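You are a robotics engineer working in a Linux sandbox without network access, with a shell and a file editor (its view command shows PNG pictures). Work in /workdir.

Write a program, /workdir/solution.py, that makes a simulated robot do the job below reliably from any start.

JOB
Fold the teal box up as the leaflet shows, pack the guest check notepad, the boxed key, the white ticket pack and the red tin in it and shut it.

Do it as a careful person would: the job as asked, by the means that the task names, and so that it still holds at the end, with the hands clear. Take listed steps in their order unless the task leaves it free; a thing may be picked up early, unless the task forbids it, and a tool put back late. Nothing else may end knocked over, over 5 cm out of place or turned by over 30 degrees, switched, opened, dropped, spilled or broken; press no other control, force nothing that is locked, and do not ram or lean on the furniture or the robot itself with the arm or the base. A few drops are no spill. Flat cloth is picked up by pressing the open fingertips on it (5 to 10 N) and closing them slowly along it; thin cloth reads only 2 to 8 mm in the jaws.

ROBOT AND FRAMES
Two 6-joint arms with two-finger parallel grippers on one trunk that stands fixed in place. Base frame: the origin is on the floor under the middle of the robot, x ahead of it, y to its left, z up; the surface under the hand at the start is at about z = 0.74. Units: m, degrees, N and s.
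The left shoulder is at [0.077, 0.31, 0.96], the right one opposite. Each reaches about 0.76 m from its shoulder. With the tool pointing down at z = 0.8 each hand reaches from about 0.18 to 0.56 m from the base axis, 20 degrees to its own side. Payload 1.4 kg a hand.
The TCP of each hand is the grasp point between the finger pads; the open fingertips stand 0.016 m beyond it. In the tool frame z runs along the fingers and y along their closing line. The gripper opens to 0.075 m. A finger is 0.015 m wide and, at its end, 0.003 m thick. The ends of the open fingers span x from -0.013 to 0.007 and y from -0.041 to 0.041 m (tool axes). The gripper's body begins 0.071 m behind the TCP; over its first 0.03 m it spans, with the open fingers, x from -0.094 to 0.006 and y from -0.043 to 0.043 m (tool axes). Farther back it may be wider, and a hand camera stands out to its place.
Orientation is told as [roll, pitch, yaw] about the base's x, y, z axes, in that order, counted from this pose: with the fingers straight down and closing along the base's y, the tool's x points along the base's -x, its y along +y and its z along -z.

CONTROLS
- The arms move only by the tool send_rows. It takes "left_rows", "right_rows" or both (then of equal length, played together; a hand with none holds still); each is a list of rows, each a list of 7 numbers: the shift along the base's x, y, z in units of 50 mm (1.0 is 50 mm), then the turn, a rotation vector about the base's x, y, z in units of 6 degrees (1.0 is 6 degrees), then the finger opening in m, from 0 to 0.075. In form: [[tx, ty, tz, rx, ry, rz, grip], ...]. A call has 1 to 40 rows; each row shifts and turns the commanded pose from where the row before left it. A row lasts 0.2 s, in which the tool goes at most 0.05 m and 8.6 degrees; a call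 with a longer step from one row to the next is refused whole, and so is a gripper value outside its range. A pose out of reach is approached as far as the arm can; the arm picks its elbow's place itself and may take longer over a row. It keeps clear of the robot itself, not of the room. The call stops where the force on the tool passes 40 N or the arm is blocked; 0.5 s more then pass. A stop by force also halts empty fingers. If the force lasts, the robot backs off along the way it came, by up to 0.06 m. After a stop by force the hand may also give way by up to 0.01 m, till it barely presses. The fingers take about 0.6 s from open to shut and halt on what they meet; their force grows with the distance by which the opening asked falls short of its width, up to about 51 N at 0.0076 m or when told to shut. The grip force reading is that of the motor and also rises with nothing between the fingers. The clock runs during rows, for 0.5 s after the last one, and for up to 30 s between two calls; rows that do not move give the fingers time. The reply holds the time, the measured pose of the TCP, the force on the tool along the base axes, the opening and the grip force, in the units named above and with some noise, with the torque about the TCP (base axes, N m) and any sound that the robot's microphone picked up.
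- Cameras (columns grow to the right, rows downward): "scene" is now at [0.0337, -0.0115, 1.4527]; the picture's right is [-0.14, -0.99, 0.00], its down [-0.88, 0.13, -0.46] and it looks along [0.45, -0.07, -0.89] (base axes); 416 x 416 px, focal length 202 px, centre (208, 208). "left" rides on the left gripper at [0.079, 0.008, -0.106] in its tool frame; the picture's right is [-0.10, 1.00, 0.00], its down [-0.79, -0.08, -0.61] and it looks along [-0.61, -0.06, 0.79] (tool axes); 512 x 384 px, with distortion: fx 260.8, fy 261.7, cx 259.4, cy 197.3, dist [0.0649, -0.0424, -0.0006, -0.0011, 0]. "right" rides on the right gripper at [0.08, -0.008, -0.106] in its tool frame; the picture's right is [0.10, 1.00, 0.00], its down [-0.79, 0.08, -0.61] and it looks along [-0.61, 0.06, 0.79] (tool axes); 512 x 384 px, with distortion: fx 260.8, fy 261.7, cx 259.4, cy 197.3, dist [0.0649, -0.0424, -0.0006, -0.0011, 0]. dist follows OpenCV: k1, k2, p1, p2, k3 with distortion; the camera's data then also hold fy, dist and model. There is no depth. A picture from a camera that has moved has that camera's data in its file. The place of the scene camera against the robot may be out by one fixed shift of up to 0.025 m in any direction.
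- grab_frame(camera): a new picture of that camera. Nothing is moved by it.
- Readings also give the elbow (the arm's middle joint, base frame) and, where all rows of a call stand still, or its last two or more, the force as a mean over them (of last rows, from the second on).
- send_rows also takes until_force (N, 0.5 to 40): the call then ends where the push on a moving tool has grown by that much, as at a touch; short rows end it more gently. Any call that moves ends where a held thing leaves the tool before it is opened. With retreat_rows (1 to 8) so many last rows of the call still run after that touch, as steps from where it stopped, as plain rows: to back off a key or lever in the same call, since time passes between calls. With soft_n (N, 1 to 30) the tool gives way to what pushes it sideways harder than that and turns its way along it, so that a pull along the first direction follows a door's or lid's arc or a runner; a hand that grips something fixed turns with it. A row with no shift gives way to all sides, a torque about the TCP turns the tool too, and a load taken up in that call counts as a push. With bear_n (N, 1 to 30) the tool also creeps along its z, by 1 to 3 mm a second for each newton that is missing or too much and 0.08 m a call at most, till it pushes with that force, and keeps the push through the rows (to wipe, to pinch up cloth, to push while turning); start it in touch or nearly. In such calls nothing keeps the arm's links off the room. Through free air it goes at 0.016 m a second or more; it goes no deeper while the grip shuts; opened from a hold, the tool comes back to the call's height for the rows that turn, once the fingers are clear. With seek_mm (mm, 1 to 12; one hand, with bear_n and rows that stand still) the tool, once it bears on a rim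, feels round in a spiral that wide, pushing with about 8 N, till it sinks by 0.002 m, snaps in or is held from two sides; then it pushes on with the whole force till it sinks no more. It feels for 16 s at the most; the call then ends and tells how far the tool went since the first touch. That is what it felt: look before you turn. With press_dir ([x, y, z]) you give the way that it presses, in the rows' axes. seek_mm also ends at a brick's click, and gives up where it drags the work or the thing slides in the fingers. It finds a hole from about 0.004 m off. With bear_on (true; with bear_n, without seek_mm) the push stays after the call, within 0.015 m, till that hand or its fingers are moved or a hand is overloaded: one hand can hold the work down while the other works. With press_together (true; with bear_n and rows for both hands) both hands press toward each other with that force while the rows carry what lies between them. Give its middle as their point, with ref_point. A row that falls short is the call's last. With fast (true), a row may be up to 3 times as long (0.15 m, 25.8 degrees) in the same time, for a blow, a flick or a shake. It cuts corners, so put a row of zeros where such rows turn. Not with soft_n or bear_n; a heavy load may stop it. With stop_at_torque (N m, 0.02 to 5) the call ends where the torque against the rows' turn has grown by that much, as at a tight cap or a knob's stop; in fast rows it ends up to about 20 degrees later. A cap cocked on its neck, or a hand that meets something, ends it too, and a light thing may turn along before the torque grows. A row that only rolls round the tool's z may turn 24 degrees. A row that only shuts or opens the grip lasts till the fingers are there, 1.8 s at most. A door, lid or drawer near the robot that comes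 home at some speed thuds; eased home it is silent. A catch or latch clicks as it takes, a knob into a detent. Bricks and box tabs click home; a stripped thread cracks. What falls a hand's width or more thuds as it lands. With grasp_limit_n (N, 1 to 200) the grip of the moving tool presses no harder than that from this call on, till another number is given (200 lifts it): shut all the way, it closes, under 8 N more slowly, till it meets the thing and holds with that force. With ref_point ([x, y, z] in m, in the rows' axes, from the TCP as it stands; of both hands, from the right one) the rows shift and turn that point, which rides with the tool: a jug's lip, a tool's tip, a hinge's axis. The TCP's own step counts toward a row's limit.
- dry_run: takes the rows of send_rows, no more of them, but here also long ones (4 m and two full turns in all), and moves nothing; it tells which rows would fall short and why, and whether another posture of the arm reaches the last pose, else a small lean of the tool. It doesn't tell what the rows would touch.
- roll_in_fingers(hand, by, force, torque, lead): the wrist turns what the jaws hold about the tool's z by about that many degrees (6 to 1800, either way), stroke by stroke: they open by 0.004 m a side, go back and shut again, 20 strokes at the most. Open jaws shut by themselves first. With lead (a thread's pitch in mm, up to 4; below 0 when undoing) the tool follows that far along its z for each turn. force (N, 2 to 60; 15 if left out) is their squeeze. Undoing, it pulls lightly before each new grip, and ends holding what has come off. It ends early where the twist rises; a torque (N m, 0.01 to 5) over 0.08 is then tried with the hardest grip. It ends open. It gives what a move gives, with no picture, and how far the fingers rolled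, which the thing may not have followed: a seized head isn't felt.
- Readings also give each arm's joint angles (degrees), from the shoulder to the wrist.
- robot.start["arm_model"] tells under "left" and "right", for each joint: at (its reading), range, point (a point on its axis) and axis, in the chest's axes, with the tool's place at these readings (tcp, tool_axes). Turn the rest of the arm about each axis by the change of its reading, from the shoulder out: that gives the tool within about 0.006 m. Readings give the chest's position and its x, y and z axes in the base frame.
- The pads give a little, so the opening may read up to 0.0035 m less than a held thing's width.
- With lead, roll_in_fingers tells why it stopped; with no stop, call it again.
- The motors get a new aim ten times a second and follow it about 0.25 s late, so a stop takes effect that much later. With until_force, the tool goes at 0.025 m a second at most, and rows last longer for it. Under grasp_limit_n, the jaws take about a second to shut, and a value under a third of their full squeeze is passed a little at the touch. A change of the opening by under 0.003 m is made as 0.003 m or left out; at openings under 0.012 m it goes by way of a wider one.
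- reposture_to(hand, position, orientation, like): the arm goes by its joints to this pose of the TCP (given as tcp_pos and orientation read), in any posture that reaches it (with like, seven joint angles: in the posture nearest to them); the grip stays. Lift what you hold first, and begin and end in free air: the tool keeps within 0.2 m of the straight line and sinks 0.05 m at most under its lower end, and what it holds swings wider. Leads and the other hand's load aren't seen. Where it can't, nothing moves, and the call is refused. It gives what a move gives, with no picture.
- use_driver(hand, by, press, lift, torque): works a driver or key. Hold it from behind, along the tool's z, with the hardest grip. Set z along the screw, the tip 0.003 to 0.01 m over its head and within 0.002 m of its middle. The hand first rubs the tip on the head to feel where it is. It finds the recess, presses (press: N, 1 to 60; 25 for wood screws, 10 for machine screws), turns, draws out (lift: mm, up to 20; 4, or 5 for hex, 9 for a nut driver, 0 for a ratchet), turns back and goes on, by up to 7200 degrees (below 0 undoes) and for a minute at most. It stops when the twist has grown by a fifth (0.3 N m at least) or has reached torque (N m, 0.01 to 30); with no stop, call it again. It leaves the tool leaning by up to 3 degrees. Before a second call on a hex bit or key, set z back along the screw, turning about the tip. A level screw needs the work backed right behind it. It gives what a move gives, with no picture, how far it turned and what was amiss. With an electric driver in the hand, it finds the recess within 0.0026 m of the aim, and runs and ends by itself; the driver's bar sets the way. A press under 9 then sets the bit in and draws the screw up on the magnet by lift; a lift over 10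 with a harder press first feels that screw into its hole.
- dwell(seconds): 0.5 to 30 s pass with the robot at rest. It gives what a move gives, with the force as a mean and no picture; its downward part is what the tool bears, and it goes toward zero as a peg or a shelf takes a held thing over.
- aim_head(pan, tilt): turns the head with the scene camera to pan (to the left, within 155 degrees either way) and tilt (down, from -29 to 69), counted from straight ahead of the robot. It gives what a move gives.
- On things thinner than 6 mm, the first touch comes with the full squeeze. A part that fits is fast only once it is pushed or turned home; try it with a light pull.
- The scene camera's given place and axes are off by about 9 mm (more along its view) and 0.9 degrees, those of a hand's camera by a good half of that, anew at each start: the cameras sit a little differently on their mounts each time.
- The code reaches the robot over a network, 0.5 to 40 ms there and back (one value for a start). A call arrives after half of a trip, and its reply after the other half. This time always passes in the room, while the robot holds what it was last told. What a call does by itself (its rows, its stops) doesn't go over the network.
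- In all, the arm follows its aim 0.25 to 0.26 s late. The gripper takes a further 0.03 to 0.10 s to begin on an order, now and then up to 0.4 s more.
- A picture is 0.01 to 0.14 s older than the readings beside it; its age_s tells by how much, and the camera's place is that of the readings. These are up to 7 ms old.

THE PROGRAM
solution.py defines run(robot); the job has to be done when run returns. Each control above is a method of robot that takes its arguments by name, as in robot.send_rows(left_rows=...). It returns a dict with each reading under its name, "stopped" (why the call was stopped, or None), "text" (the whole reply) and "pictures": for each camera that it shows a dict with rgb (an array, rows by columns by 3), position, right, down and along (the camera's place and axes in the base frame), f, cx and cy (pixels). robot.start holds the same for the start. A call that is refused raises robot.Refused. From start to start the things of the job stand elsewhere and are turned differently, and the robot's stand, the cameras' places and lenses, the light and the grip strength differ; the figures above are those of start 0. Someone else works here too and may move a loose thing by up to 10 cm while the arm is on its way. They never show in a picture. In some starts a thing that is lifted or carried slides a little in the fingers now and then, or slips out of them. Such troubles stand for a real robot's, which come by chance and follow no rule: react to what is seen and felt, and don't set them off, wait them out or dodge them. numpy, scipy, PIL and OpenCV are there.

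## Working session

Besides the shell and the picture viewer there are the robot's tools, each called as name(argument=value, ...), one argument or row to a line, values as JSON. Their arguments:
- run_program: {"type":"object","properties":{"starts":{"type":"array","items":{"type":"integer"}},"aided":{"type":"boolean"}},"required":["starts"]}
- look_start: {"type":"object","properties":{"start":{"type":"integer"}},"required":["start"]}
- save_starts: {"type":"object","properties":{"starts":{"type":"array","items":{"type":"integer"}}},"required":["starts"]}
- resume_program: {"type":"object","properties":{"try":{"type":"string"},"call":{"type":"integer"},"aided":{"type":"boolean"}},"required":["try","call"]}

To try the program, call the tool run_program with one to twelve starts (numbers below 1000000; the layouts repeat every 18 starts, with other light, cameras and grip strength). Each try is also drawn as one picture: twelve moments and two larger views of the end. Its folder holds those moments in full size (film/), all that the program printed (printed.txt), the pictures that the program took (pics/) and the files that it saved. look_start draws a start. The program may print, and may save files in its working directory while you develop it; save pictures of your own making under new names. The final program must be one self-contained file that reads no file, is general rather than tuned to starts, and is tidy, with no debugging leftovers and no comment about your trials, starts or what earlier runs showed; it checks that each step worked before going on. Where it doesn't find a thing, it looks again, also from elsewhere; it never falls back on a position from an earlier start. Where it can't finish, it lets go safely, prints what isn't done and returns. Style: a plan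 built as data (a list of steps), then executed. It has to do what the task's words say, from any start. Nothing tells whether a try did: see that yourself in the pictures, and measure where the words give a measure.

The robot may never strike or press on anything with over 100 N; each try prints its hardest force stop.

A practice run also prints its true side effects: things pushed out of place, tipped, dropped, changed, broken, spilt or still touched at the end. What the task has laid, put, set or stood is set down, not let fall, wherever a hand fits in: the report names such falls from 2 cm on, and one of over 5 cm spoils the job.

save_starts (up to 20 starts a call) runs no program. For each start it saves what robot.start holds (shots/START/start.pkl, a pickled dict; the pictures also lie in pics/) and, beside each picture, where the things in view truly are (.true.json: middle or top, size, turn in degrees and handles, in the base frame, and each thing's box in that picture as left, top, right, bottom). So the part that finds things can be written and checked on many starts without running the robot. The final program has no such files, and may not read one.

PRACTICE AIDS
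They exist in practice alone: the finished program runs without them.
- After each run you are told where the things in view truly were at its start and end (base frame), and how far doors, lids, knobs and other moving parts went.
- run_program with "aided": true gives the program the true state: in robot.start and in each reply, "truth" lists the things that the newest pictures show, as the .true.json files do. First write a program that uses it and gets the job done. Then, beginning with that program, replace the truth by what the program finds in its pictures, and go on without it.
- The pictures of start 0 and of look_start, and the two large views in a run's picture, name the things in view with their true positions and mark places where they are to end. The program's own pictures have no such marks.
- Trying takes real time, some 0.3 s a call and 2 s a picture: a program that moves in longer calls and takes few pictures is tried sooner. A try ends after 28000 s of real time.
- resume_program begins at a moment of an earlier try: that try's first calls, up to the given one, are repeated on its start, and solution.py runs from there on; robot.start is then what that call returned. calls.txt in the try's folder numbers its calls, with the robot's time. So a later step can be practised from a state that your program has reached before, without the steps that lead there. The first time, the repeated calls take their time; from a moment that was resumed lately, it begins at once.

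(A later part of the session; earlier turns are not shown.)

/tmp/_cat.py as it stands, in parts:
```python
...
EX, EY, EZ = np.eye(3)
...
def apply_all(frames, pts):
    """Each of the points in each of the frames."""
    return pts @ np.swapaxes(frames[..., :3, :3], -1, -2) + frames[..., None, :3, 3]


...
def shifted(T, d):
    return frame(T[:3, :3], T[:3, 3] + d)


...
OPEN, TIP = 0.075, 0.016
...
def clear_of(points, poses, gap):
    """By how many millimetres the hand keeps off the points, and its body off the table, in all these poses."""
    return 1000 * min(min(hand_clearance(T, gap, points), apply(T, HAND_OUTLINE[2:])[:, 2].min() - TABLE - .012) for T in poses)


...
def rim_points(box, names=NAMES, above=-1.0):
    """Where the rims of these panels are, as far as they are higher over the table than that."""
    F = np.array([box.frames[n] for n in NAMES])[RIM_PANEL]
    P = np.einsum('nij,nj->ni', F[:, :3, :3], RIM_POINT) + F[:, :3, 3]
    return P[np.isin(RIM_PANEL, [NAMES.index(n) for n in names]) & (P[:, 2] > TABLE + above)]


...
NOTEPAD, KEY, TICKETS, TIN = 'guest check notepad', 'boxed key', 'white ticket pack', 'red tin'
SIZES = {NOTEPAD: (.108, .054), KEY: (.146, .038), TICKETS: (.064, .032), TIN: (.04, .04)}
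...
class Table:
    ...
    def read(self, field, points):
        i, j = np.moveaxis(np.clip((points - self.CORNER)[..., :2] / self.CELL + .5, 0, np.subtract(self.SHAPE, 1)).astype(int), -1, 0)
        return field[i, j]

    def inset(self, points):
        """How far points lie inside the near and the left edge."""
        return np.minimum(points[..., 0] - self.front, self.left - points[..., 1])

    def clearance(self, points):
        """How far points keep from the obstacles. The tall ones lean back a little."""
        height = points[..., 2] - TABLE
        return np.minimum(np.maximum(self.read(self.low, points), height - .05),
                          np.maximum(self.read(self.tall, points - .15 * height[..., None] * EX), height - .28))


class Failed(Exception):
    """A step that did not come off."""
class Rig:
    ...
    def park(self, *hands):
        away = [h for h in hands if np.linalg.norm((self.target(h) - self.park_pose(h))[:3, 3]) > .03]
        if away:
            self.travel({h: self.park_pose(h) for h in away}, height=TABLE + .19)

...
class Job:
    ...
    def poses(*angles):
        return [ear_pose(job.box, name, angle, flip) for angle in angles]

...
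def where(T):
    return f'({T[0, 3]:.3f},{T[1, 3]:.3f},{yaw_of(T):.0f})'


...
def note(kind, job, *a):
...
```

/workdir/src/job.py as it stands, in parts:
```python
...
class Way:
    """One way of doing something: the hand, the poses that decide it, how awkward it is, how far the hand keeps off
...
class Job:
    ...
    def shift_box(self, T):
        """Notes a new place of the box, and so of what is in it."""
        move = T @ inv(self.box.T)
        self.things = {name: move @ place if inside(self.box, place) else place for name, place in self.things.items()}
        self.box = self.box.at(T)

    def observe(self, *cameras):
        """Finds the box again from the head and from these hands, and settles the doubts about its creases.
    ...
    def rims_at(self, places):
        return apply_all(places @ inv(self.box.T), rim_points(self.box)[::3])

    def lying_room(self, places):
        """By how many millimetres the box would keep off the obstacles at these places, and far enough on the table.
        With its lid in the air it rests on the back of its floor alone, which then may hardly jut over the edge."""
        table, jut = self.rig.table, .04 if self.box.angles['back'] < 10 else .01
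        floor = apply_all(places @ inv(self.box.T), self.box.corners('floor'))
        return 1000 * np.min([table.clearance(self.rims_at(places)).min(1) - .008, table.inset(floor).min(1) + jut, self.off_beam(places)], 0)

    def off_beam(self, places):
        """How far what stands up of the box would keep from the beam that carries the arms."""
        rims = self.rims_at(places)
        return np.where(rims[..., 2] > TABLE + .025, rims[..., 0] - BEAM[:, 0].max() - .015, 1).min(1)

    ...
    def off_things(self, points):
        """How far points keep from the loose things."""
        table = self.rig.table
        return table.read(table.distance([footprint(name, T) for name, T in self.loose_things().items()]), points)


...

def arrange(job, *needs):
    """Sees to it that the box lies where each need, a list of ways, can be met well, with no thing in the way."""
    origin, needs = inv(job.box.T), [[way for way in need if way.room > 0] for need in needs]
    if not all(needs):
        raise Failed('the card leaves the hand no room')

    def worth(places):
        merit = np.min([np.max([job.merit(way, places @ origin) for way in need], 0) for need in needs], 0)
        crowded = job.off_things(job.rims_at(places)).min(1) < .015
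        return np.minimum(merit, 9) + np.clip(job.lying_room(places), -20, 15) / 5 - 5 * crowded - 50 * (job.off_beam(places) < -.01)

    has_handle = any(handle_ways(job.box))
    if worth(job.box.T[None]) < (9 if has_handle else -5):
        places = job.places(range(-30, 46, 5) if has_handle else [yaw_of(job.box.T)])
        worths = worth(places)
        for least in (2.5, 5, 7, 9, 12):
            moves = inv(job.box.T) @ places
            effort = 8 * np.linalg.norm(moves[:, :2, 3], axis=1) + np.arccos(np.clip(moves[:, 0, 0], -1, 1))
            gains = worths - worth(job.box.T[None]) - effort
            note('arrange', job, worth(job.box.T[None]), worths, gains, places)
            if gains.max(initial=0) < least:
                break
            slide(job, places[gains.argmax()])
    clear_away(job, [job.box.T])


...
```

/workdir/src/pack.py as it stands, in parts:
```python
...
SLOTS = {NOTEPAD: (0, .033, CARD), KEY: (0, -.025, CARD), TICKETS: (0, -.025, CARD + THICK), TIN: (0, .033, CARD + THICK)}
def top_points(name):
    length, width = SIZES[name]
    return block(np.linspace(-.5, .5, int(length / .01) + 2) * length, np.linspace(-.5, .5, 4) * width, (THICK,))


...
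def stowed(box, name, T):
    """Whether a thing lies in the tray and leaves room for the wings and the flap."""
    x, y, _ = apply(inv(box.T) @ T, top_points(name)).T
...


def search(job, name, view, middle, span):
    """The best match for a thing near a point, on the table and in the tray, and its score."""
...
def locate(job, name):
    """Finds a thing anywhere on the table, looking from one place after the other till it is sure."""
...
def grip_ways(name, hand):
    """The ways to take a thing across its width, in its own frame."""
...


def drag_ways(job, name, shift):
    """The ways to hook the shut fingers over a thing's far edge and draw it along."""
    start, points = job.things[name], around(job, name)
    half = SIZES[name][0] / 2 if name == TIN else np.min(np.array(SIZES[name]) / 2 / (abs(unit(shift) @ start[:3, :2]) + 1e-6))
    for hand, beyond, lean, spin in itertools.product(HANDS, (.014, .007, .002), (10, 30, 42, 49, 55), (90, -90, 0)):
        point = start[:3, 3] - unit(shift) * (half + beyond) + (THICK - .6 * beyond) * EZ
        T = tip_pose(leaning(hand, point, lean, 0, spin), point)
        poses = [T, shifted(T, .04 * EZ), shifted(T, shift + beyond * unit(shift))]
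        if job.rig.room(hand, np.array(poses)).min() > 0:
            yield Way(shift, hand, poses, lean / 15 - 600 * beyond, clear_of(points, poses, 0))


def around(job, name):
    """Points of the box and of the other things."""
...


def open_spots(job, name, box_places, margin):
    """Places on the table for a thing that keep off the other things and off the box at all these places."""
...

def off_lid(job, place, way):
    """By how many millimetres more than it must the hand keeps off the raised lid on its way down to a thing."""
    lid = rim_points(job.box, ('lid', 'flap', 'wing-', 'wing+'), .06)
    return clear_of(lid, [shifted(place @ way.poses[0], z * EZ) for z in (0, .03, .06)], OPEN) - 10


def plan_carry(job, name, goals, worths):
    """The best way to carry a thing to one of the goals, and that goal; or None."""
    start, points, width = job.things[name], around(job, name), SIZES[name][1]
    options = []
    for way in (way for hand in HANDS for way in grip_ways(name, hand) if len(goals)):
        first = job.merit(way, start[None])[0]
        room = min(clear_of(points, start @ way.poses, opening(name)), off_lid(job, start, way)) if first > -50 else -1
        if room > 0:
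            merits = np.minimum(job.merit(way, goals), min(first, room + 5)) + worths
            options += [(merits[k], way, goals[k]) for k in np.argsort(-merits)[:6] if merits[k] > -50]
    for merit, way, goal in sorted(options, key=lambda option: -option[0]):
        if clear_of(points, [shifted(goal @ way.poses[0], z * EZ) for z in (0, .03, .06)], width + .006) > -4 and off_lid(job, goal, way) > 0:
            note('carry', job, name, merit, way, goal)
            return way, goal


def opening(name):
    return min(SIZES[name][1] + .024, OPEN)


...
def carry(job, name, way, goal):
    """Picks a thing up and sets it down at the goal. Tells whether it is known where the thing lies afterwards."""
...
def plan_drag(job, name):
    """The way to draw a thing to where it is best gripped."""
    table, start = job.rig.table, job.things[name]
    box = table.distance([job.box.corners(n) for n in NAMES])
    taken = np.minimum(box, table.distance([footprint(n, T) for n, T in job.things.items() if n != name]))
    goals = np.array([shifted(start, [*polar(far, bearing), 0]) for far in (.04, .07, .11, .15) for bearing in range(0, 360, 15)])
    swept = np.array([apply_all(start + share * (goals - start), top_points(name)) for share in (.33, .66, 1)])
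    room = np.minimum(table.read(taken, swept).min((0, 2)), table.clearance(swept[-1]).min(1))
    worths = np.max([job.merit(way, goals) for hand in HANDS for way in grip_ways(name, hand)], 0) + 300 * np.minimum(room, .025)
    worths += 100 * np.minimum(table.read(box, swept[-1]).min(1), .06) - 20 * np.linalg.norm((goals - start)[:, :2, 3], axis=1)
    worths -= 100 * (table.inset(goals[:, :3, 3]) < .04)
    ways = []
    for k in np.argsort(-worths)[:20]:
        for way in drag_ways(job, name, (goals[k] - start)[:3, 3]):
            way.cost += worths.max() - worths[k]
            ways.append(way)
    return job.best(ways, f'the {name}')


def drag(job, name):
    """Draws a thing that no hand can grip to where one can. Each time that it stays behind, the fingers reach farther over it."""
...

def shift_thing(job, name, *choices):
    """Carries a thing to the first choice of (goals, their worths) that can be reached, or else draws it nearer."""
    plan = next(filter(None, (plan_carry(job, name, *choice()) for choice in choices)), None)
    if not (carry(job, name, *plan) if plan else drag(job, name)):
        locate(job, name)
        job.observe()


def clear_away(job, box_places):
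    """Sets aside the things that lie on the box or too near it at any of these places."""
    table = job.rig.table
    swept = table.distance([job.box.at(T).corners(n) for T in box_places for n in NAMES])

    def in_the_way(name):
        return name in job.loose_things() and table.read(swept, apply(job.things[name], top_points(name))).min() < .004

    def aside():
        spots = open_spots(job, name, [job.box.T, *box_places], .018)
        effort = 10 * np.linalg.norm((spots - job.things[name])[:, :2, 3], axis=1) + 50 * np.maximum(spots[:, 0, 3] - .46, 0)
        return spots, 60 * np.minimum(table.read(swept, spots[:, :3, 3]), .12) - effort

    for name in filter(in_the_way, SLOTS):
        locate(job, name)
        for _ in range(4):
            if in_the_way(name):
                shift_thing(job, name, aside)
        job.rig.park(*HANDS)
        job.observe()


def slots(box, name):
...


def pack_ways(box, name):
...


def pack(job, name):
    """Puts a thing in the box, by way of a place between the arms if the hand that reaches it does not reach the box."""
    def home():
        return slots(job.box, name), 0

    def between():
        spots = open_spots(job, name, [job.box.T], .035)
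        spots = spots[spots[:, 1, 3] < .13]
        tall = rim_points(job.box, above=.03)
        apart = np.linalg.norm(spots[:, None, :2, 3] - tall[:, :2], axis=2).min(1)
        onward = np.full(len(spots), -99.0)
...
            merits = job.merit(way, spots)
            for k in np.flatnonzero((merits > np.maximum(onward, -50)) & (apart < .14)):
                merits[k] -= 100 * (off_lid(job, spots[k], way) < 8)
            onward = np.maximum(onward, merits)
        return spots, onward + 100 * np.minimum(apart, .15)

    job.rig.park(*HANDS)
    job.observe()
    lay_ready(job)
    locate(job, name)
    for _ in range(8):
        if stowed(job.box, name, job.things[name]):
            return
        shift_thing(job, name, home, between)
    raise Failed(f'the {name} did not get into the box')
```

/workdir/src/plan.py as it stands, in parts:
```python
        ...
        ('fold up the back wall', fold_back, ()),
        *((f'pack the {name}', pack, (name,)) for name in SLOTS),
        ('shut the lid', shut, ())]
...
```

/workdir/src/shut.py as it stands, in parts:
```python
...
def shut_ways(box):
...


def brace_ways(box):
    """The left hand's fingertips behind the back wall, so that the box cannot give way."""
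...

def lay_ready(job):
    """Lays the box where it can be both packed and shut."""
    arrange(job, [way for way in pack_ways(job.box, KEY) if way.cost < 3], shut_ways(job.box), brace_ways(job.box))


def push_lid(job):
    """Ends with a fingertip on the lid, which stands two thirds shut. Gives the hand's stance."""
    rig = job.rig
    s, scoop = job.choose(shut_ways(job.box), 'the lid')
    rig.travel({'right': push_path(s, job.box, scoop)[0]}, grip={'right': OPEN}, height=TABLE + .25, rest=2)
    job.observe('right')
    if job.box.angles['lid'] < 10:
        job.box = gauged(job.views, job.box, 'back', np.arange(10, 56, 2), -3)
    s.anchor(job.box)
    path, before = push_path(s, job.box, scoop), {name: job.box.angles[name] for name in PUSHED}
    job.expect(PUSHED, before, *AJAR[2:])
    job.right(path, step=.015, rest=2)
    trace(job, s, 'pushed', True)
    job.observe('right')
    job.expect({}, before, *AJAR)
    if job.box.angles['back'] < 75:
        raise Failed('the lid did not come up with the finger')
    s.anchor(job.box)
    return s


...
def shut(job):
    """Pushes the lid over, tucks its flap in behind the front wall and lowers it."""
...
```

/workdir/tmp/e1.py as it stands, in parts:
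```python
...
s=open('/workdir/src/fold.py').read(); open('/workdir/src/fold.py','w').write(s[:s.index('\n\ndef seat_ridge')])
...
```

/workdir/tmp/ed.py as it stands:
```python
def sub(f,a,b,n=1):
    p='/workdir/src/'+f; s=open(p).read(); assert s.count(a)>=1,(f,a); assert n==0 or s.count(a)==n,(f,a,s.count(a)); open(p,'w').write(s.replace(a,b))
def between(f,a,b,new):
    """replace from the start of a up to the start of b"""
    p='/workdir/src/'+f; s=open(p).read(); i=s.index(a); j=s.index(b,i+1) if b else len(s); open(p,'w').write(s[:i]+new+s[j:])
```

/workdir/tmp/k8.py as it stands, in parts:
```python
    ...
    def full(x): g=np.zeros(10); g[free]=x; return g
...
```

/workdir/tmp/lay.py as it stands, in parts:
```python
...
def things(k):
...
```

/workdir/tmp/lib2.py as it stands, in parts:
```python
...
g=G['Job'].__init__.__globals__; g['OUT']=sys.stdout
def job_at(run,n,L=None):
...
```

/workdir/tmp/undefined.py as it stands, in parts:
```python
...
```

View /workdir/tmp/a.png

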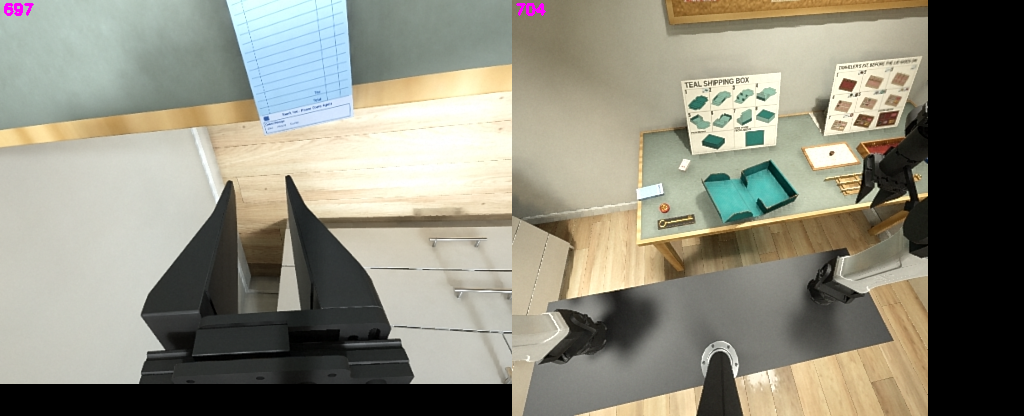

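```bash
cd /workdir; python3 - <<'E'
import sys; sys.path.insert(0,'/workdir/tmp')
from ed import *
sub('job.py','''def arrange(job, *needs):
    """Sees to it that the box lies where each need, a list of ways, can be met well, with no thing in the way."""''','''def arrange(job, *needs, aside=0):
    """Sees to it that the box lies where each need, a list of ways, can be met well, with no thing in the way.
    Aside tells how much it counts that the box leaves the table between the arms free."""''')
sub('job.py','''        crowded = job.off_things(job.rims_at(places)).min(1) < .015
        return np.minimum(merit, 9) + np.clip(job.lying_room(places), -20, 15) / 5 - 5 * crowded - 50 * (job.off_beam(places) < -.01)
''','''        rims = job.rims_at(places)
        hindrance = 5 * (job.off_things(rims).min(1) < .015) + aside * np.maximum(rims[..., 1].max(1) + .15, 0)
        return np.minimum(merit, 9) + np.clip(job.lying_room(places), -20, 15) / 5 - hindrance - 50 * (job.off_beam(places) < -.01)
''')
sub('pack.py','''        if job.rig.room(hand, np.array(poses)).min() > 0:''','''        if job.rig.room(hand, np.array(poses)).min() > 0 and job.rig.table.inset(point) > .01:''')
sub('pack.py','''clear_of(points, poses, 0))''','''clear_of(points, [*poses, shifted(T, shift / 2)], 0))''')
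between('pack.py','def plan_carry','def opening','''def holds(job, name):
    """The ways to take a thing where it lies, each with its merit."""
    start, points = job.things[name], around(job, name)
    for way in (way for hand in HANDS for way in grip_ways(name, hand)):
        merit = job.merit(way, start[None])[0]
        room = min(clear_of(points, start @ way.poses, opening(name)), off_lid(job, start, way)) if merit > -50 else -1
        if room > 0:
            yield way, min(merit, room + 5)


def plan_carry(job, name, goals, worths):
    """The best way to carry a thing to one of the goals, and that goal; or None."""
    points, width, options = around(job, name), SIZES[name][1], []
    for way, first in holds(job, name) if len(goals) else ():
        merits = np.minimum(job.merit(way, goals), first) + worths
        options += [(merits[k], way, goals[k]) for k in np.argsort(-merits)[:6] if merits[k] > -50]
    for merit, way, goal in sorted(options, key=lambda option: -option[0]):
        if clear_of(points, [shifted(goal @ way.poses[0], z * EZ) for z in (0, .03, .06)], width + .006) > -4 and off_lid(job, goal, way) > 0:
            note('carry', job, name, merit, way, goal)
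            return way, goal


''')
between('pack.py','    swept = np.array([apply_all(start','    ways = []','''    swept = np.array([apply_all(start + share * (goals - start), top_points(name)) for share in np.linspace(0, 1, 6)])
    room = np.min([table.read(taken, swept), table.clearance(swept), table.inset(swept) - .01], 0).min(2)
    worths = np.max([job.merit(way, goals) for hand in HANDS for way in grip_ways(name, hand)], 0) + 300 * np.minimum(room[-1], .025)
    worths += 100 * np.minimum(table.read(box, swept[-1]).min(1), .06) - 20 * np.linalg.norm((goals - start)[:, :2, 3], axis=1)
    free = np.flatnonzero((room.min(0) >= np.minimum(room[0], .012)) & (room[-1] > .012))
''')
sub('pack.py','''    for k in np.argsort(-worths)[:20]:''','''    for k in free[np.argsort(-worths[free])[:20]]:''')
sub('pack.py','''way.cost += worths.max() - worths[k]''','''way.cost += worths[free].max() - worths[k]''')
between('pack.py','def shift_thing','def clear_away','''def shift_thing(job, name, plan):
    """Carries a thing as planned, or with no plan draws it nearer; then makes sure where it is."""
    if not (carry(job, name, *plan) if plan else drag(job, name)):
        locate(job, name)
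        job.observe()


''')
sub('pack.py','''    def aside():
        spots''','''    def aside(name):
        spots''')
sub('pack.py','''shift_thing(job, name, aside)''','''shift_thing(job, name, plan_carry(job, name, *aside(name)))''')
between('pack.py','def pack_ways',None,'''def pack_ways(box, name):
    return [Way(way, 'right', slot @ way.poses, way.cost) for slot in slots(box, name) for way in grip_ways(name, 'right')]


def easy_ways(box):
    return [way for way in pack_ways(box, KEY) if way.cost < 3]


def lay_ready(job):
    """Lays the box where it can be both packed and shut."""
    arrange(job, easy_ways(job.box), shut_ways(job.box), brace_ways(job.box), aside=40)


def relay_spots(job, name):
    """Places between the arms, and how well the right hand gets a thing from each of them into the box."""
    spots = open_spots(job, name, [job.box.T], .035)
    spots = spots[spots[:, 1, 3] < .13]
    tall = rim_points(job.box, above=.03)
    apart = np.linalg.norm(spots[:, None, :2, 3] - tall[:, :2], axis=2).min(1)
    onward = np.full(len(spots), -199.0)
    for way in {way.how for way in pack_ways(job.box, name) if job.merit(way)[0] > -5}:
        merits = job.merit(way, spots)
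        for k in np.flatnonzero((merits > np.maximum(onward, -50)) & (apart < .14)):
            merits[k] -= 100 * (off_lid(job, spots[k], way) < 8)
        onward = np.maximum(onward, merits)
    return spots, onward + 100 * np.minimum(apart, .15)


def plan_packing(job, name):
    return plan_carry(job, name, slots(job.box, name), 0) or plan_carry(job, name, *relay_spots(job, name))


def pack(job, name):
    """Puts a thing in the box, by way of a place between the arms if the hand that reaches it does not reach the box.
    If the box leaves no such place, it is slid aside."""
    job.rig.park(*HANDS)
    job.observe()
    arrange(job, easy_ways(job.box))
    locate(job, name)
    for _ in range(8):
        if stowed(job.box, name, job.things[name]):
            return
        plan = plan_packing(job, name)
        if plan is None and any(holds(job, name)):
            arrange(job, easy_ways(job.box), aside=200)
            plan = plan_packing(job, name)
        shift_thing(job, name, plan)
    raise Failed(f'the {name} did not get into the box')
''')
between('shut.py','def lay_ready','def push_lid','')
sub('shut.py','    lay_ready(job)\n','    arrange(job, shut_ways(job.box), brace_ways(job.box))\n')
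sub('plan.py',"""        *((f'pack""","""        ('lay the box ready', lay_ready, ()),
        *((f'pack""")
E
python3 tmp/undefined.py; cd tmp; cat > x.py <<'E'
from lib2 import *
import time
def fake(job):
    def slide(job,goal): print('SLIDE',where(goal)); job.shift_box(goal)
    g['slide']=slide; g['clear_away']=lambda *a:0
for run,n in (('078_start63',668),('078_start45',600),('077_start50',0),('075_start44',0),('078_start61',0),('077_start47',0)):
    import re
    n=int(re.search(r'#(\d+) STEP 12',open(f'/workdir/runs/{run}/dev.txt').read())[1])
    job=job_at(run,n); fake(job); print('==',run,where(job.box.T)); t=time.time(); lay_ready(job); arrange(job, easy_ways(job.box)); print(time.time()-t)
    for name in SLOTS:
        t=time.time(); p=plan_packing(job,name); print('   ',name,bool(p),any(holds(job,name)),round(time.time()-t,1))
        if not p and not any(holds(job,name)): print(plan_drag(job,name).how)
    if '078_start6' in run:
        arrange(job, easy_ways(job.box), aside=200); plan_packing(job,NOTEPAD)
E
python3 x.py
```

```text
undefined set()
unused ['run', 'run'] twice {'run'}
== 078_start63 (0.445,-0.310,25)
#0  arrange lay_ready (0.445,-0.310,25) worth 1.1 best 8.3 (0.470,-0.340,15) gain 6.6
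SLIDE (0.470,-0.340,15)
#0  arrange lay_ready (0.470,-0.340,15) worth 8.3 best 8.3 (0.470,-0.340,15) gain -0.0
4.283637523651123
#0  carry guest check notepad left 30 cost 6.0 room 99 merit 23.0 (0.558,0.132,98) -> (0.515,0.040,-150)
    guest check notepad True True 0.4
#0  carry boxed key right 20 cost 4.0 room 99 merit 8.0 (0.396,0.094,90) -> (0.476,-0.364,15)
    boxed key True True 0.1
    white ticket pack False False 0.5
#0  choose the white ticket pack left  cost -3.9 room 14 merit 12.9
[-0.106 -0.028  0.   ]
#0  carry red tin right 30 cost 6.0 room 99 merit 3.4 (0.462,0.140,-8) -> (0.461,-0.308,15)
    red tin True True 0.1
#0  arrange <module> (0.470,-0.340,15) worth -3.6 best 12.0 (0.485,-0.420,15) gain 14.9
SLIDE (0.485,-0.420,15)
#0  arrange <module> (0.485,-0.420,15) worth 12.0 best 12.0 (0.485,-0.420,15) gain -0.0
#0  carry guest check notepad left 30 cost 6.0 room 99 merit 27.9 (0.558,0.132,98) -> (0.440,-0.060,180)
== 078_start45 (0.448,-0.315,26)
#0  arrange lay_ready (0.448,-0.315,26) worth 1.8 best 8.3 (0.470,-0.340,15) gain 6.0
SLIDE (0.470,-0.340,15)
#0  arrange lay_ready (0.470,-0.340,15) worth 8.3 best 8.3 (0.470,-0.340,15) gain -0.0
4.444702386856079
#0  carry guest check notepad left 30 cost 6.0 room 99 merit 23.2 (0.556,0.132,98) -> (0.515,0.040,-150)
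    guest check notepad True True 0.5
#0  carry boxed key right 30 cost 6.0 room 99 merit 6.0 (0.388,0.140,90) -> (0.476,-0.364,15)
    boxed key True True 0.1
    white ticket pack False False 1.0
#0  choose the white ticket pack left  cost -3.8 room 13 merit 12.8
[-0.106 -0.028  0.   ]
#0  carry red tin right 30 cost 6.0 room 99 merit 3.4 (0.462,0.140,-8) -> (0.461,-0.308,15)
    red tin True True 0.1
== 077_start50 (0.433,-0.290,28)
#0  arrange lay_ready (0.433,-0.290,28) worth 7.0 best 9.0 (0.460,-0.340,15) gain 1.2
2.234858512878418
#0  carry guest check notepad right 30 cost 6.0 room 99 merit 6.0 (0.375,0.164,72) -> (0.418,-0.261,28)
    guest check notepad True True 0.1
#0  carry boxed key left 10 cost 2.0 room 99 merit 35.4 (0.367,0.264,176) -> (0.260,0.065,90)
    boxed key True True 0.7
#0  carry white ticket pack left 20 cost 4.0 room 99 merit 34.3 (0.541,0.112,148) -> (0.260,0.065,90)
    white ticket pack True True 2.9
#0  carry red tin right 30 cost 6.0 room 99 merit -3.0 (0.459,0.166,-8) -> (0.418,-0.261,28)
    red tin True True 0.1
== 075_start44 (0.342,-0.450,4)
#0  arrange lay_ready (0.342,-0.450,4) worth -133.9 best 11.2 (0.370,-0.400,10) gain 144.5
SLIDE (0.370,-0.400,10)
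#0  arrange lay_ready (0.370,-0.400,10) worth 11.2 best 11.2 (0.370,-0.400,10) gain 0.0
3.761215925216675
#0  carry guest check notepad right 10 cost 2.0 room 99 merit 10.0 (0.384,0.046,48) -> (0.364,-0.368,10)
    guest check notepad True True 0.1
    boxed key False False 0.2
#0  choose the boxed key left  cost -5.6 room 16 merit 17.6
[-0.068  0.018  0.   ]
#0  carry white ticket pack left 10 cost 2.0 room 99 merit 36.6 (0.504,0.135,-6) -> (0.315,0.115,-30)
    white ticket pack True True 1.0
#0  carry red tin right -10 cost 2.0 room 99 merit 8.6 (0.514,-0.062,-8) -> (0.364,-0.368,100)
    red tin True True 0.2
== 078_start61 (0.415,-0.395,25)
#0  arrange lay_ready (0.415,-0.395,25) worth 6.9 best 9.9 (0.415,-0.380,15) gain 2.7
SLIDE (0.415,-0.380,15)
#0  arrange lay_ready (0.415,-0.380,15) worth 9.9 best 9.9 (0.415,-0.380,15) gain -0.0
4.588512659072876
#0  carry guest check notepad right 30 cost 6.0 room 99 merit 5.0 (0.471,0.109,26) -> (0.406,-0.348,15)
    guest check notepad True True 0.1
#0  carry boxed key left 30 cost 6.0 room 99 merit 30.7 (0.606,0.065,150) -> (0.335,0.015,90)
    boxed key True True 1.2
    white ticket pack False False 2.7
#0  choose the white ticket pack left  cost -4.5 room 10 merit 9.9
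[-0.039 -0.01   0.   ]
#0  carry red tin left 30 cost 6.0 room 99 merit 33.0 (0.594,0.154,-8) -> (0.360,0.040,0)
    red tin True True 24.8
#0  arrange <module> (0.415,-0.380,15) worth 4.4 best 12.0 (0.430,-0.420,15) gain 7.2
SLIDE (0.430,-0.420,15)
#0  arrange <module> (0.430,-0.420,15) worth 12.0 best 12.0 (0.430,-0.420,15) gain -0.0
#0  carry guest check notepad right 30 cost 6.0 room 99 merit 5.0 (0.471,0.109,26) -> (0.421,-0.388,15)
== 077_start47 (0.408,-0.356,19)
#0  arrange lay_ready (0.408,-0.356,19) worth 6.2 best 9.9 (0.420,-0.360,10) gain 3.4
SLIDE (0.420,-0.360,10)
#0  arrange lay_ready (0.420,-0.360,10) worth 9.9 best 9.9 (0.420,-0.360,10) gain 0.0
3.971856117248535
#0  carry guest check notepad left 0 cost 0.0 room 99 merit 38.3 (0.451,0.147,124) -> (0.415,0.040,120)
    guest check notepad True True 1.6
#0  carry boxed key right 30 cost 6.0 room 99 merit 5.6 (0.327,0.179,108) -> (0.424,-0.385,10)
    boxed key True True 0.1
    white ticket pack False False 2.6
#0  choose the white ticket pack left  cost -6.4 room 23 merit 18.4
[-0.078 -0.078  0.   ]
#0  carry red tin left 0 cost 0.0 room 99 merit 38.4 (0.543,0.233,-8) -> (0.365,0.040,30)
    red tin True True 30.7
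```

```bash
cd /workdir; python3 - <<'E'
import sys; sys.path.insert(0,'/workdir/tmp')
from ed import *
between('pack.py','def relay_spots','def plan_packing','''def relay_spots(job, name):
    """Places between the arms, and how well the right hand gets a thing from each of them into the box."""
    spots = open_spots(job, name, [job.box.T], .035)
    spots = spots[spots[:, 1, 3] < .13]
    tall = rim_points(job.box, above=.03)
    apart = np.linalg.norm(spots[:, None, :2, 3] - tall[:, :2], axis=2).min(1)
    onward, alike = np.full(len(spots), -199.0), len(TURNS) if name == TIN else 1
    for way in sorted({way.how for way in pack_ways(job.box, name) if job.merit(way)[0] > -5}, key=lambda way: way.cost):
        merits = job.merit(way, spots[::alike]).repeat(alike)
        for k in np.flatnonzero(((merits > np.maximum(onward, -50)) & (apart < .14))[::alike]) * alike:
            merits[k:k + alike] -= 100 * (off_lid(job, spots[k], way) < 8)
        onward = np.maximum(onward, merits)
    return spots, onward + 100 * np.minimum(apart, .15)


''')
E
grep -n "range(0, 360, 30" src/*.py
```

```text
src/pack.py:79:    for slant, along, spin in itertools.product(range(-30, 31, 10), {0, -spare / 2, spare / 2}, range(0, 360, 30 if name == TIN else 180)):
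src/pack.py:105:                      for y in np.arange(-.16, table.left - .03, .025) for yaw in range(0, 360, 30)])
src/pack.py:283:    return np.array([box.T @ frame(rot(EZ, turn), SLOTS[name]) for turn in range(0, 360, 30 if name == TIN else 180)])
```

```bash
cd /workdir; python3 - <<'E'
import sys; sys.path.insert(0,'/workdir/tmp')
from ed import *
between('pack.py','    onward, alike','    return spots, onward','''    onward = np.full(len(spots), -199.0)
    for way in sorted({way.how for way in pack_ways(job.box, name) if job.merit(way)[0] > -5}, key=lambda way: way.cost):
        merits = job.merit(way, spots)
        for k in np.flatnonzero((merits > np.maximum(onward + 2, -50)) & (apart < .14)):
            merits[k] -= 100 * (off_lid(job, spots[k], way) < 8)
        onward = np.where(merits > onward + 2, merits, onward)
''')
between('pack.py','def off_lid','def holds','''def off_lid(job, place, way):
    """By how many millimetres more than it must the hand keeps off the raised lid on its way down to a thing."""
    return clear_of(job.box.raised_lid, [shifted(place @ way.poses[0], z * EZ) for z in (0, .03, .06)], OPEN) - 10


''')
sub('pack.py','job.box.raised_lid','raised_lid(job.box)')
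sub('pack.py','def off_lid','''@functools.lru_cache(1)
def raised_lid(box):
    return rim_points(box, ('lid', 'flap', 'wing-', 'wing+'), .06)


def off_lid''')
E
cd tmp; cat > x.py <<'E'
from lib2 import *
import time,re
for run in ('078_start61','077_start47'):
    n=int(re.search(r'#(\d+) STEP 15',open(f'/workdir/runs/{run}/dev.txt').read())[1])
    job=job_at(run,n)
    t=time.time(); s=relay_spots(job,TIN); print(time.time()-t,len(s[0])); t=time.time(); plan_carry(job,TIN,*s); print(time.time()-t)
E
python3 x.py
```

```text
24.352328538894653 1168
#0  carry red tin left 30 cost 6.0 room 99 merit 33.0 (0.594,0.154,-8) -> (0.360,0.065,30)
0.17444968223571777
23.550281047821045 1274
#0  carry red tin left 0 cost 0.0 room 99 merit 38.4 (0.543,0.233,-8) -> (0.365,0.065,0)
0.38095641136169434
```

```bash
cd /workdir && ./build.sh "" && python3 tmp/undefined.py; wc -l src/*.py solution.py; cat build.sh; ls runs | tail -8
```

```text
undefined set()
unused ['run', 'run'] twice {'run'}
    88 src/body.py
    79 src/box.py
   105 src/calib.py
    55 src/cam.py
   172 src/dev.py
    31 src/e_drag.py
    32 src/e_dry.py
     4 src/e_survey.py
   157 src/fit.py
   480 src/fold.py
   277 src/job.py
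   141 src/kin.py
   337 src/pack.py
    78 src/plan.py
   187 src/rig.py
   137 src/shut.py
   153 src/table.py
  2449 solution.py
  4962 total
#!/bin/bash
# build.sh [EXPERIMENT [RUN CALL [STEP]]]
cd /workdir/src; cat $(cat ORDER) dev.py $1 > ../solution.py
python3 - "$2" "$3" "$4" >> ../solution.py <<'P'
import sys,pickle,glob,base64,zlib,numpy as np
if sys.argv[1]:
    n=int(sys.argv[2]);a=dict(pickle.load(open((glob.glob(f'/workdir/runs/{sys.argv[1]}/log.pkl') or glob.glob(f'/workdir/runs/{sys.argv[1]}*/log.pkl'))[0],'rb'))[n-1]['after'],n=n)
    if a['table']: a['table']={k:(v.astype(np.float16).astype(np.float32) if getattr(v,'ndim',0)==2 and v.dtype==float else v) for k,v in a['table'].items() if k!='cells'}
    if sys.argv[3]: a['step']=int(sys.argv[3])
    print('\n\nRESUME =',repr(base64.b64encode(zlib.compress(pickle.dumps(a))).decode()))
else: print('\n\nRESUME = None')
P
python3 -m py_compile ../solution.py
077_start51
077_start53
077_start70
078_start45
078_start56
078_start59
078_start61
078_start63
```

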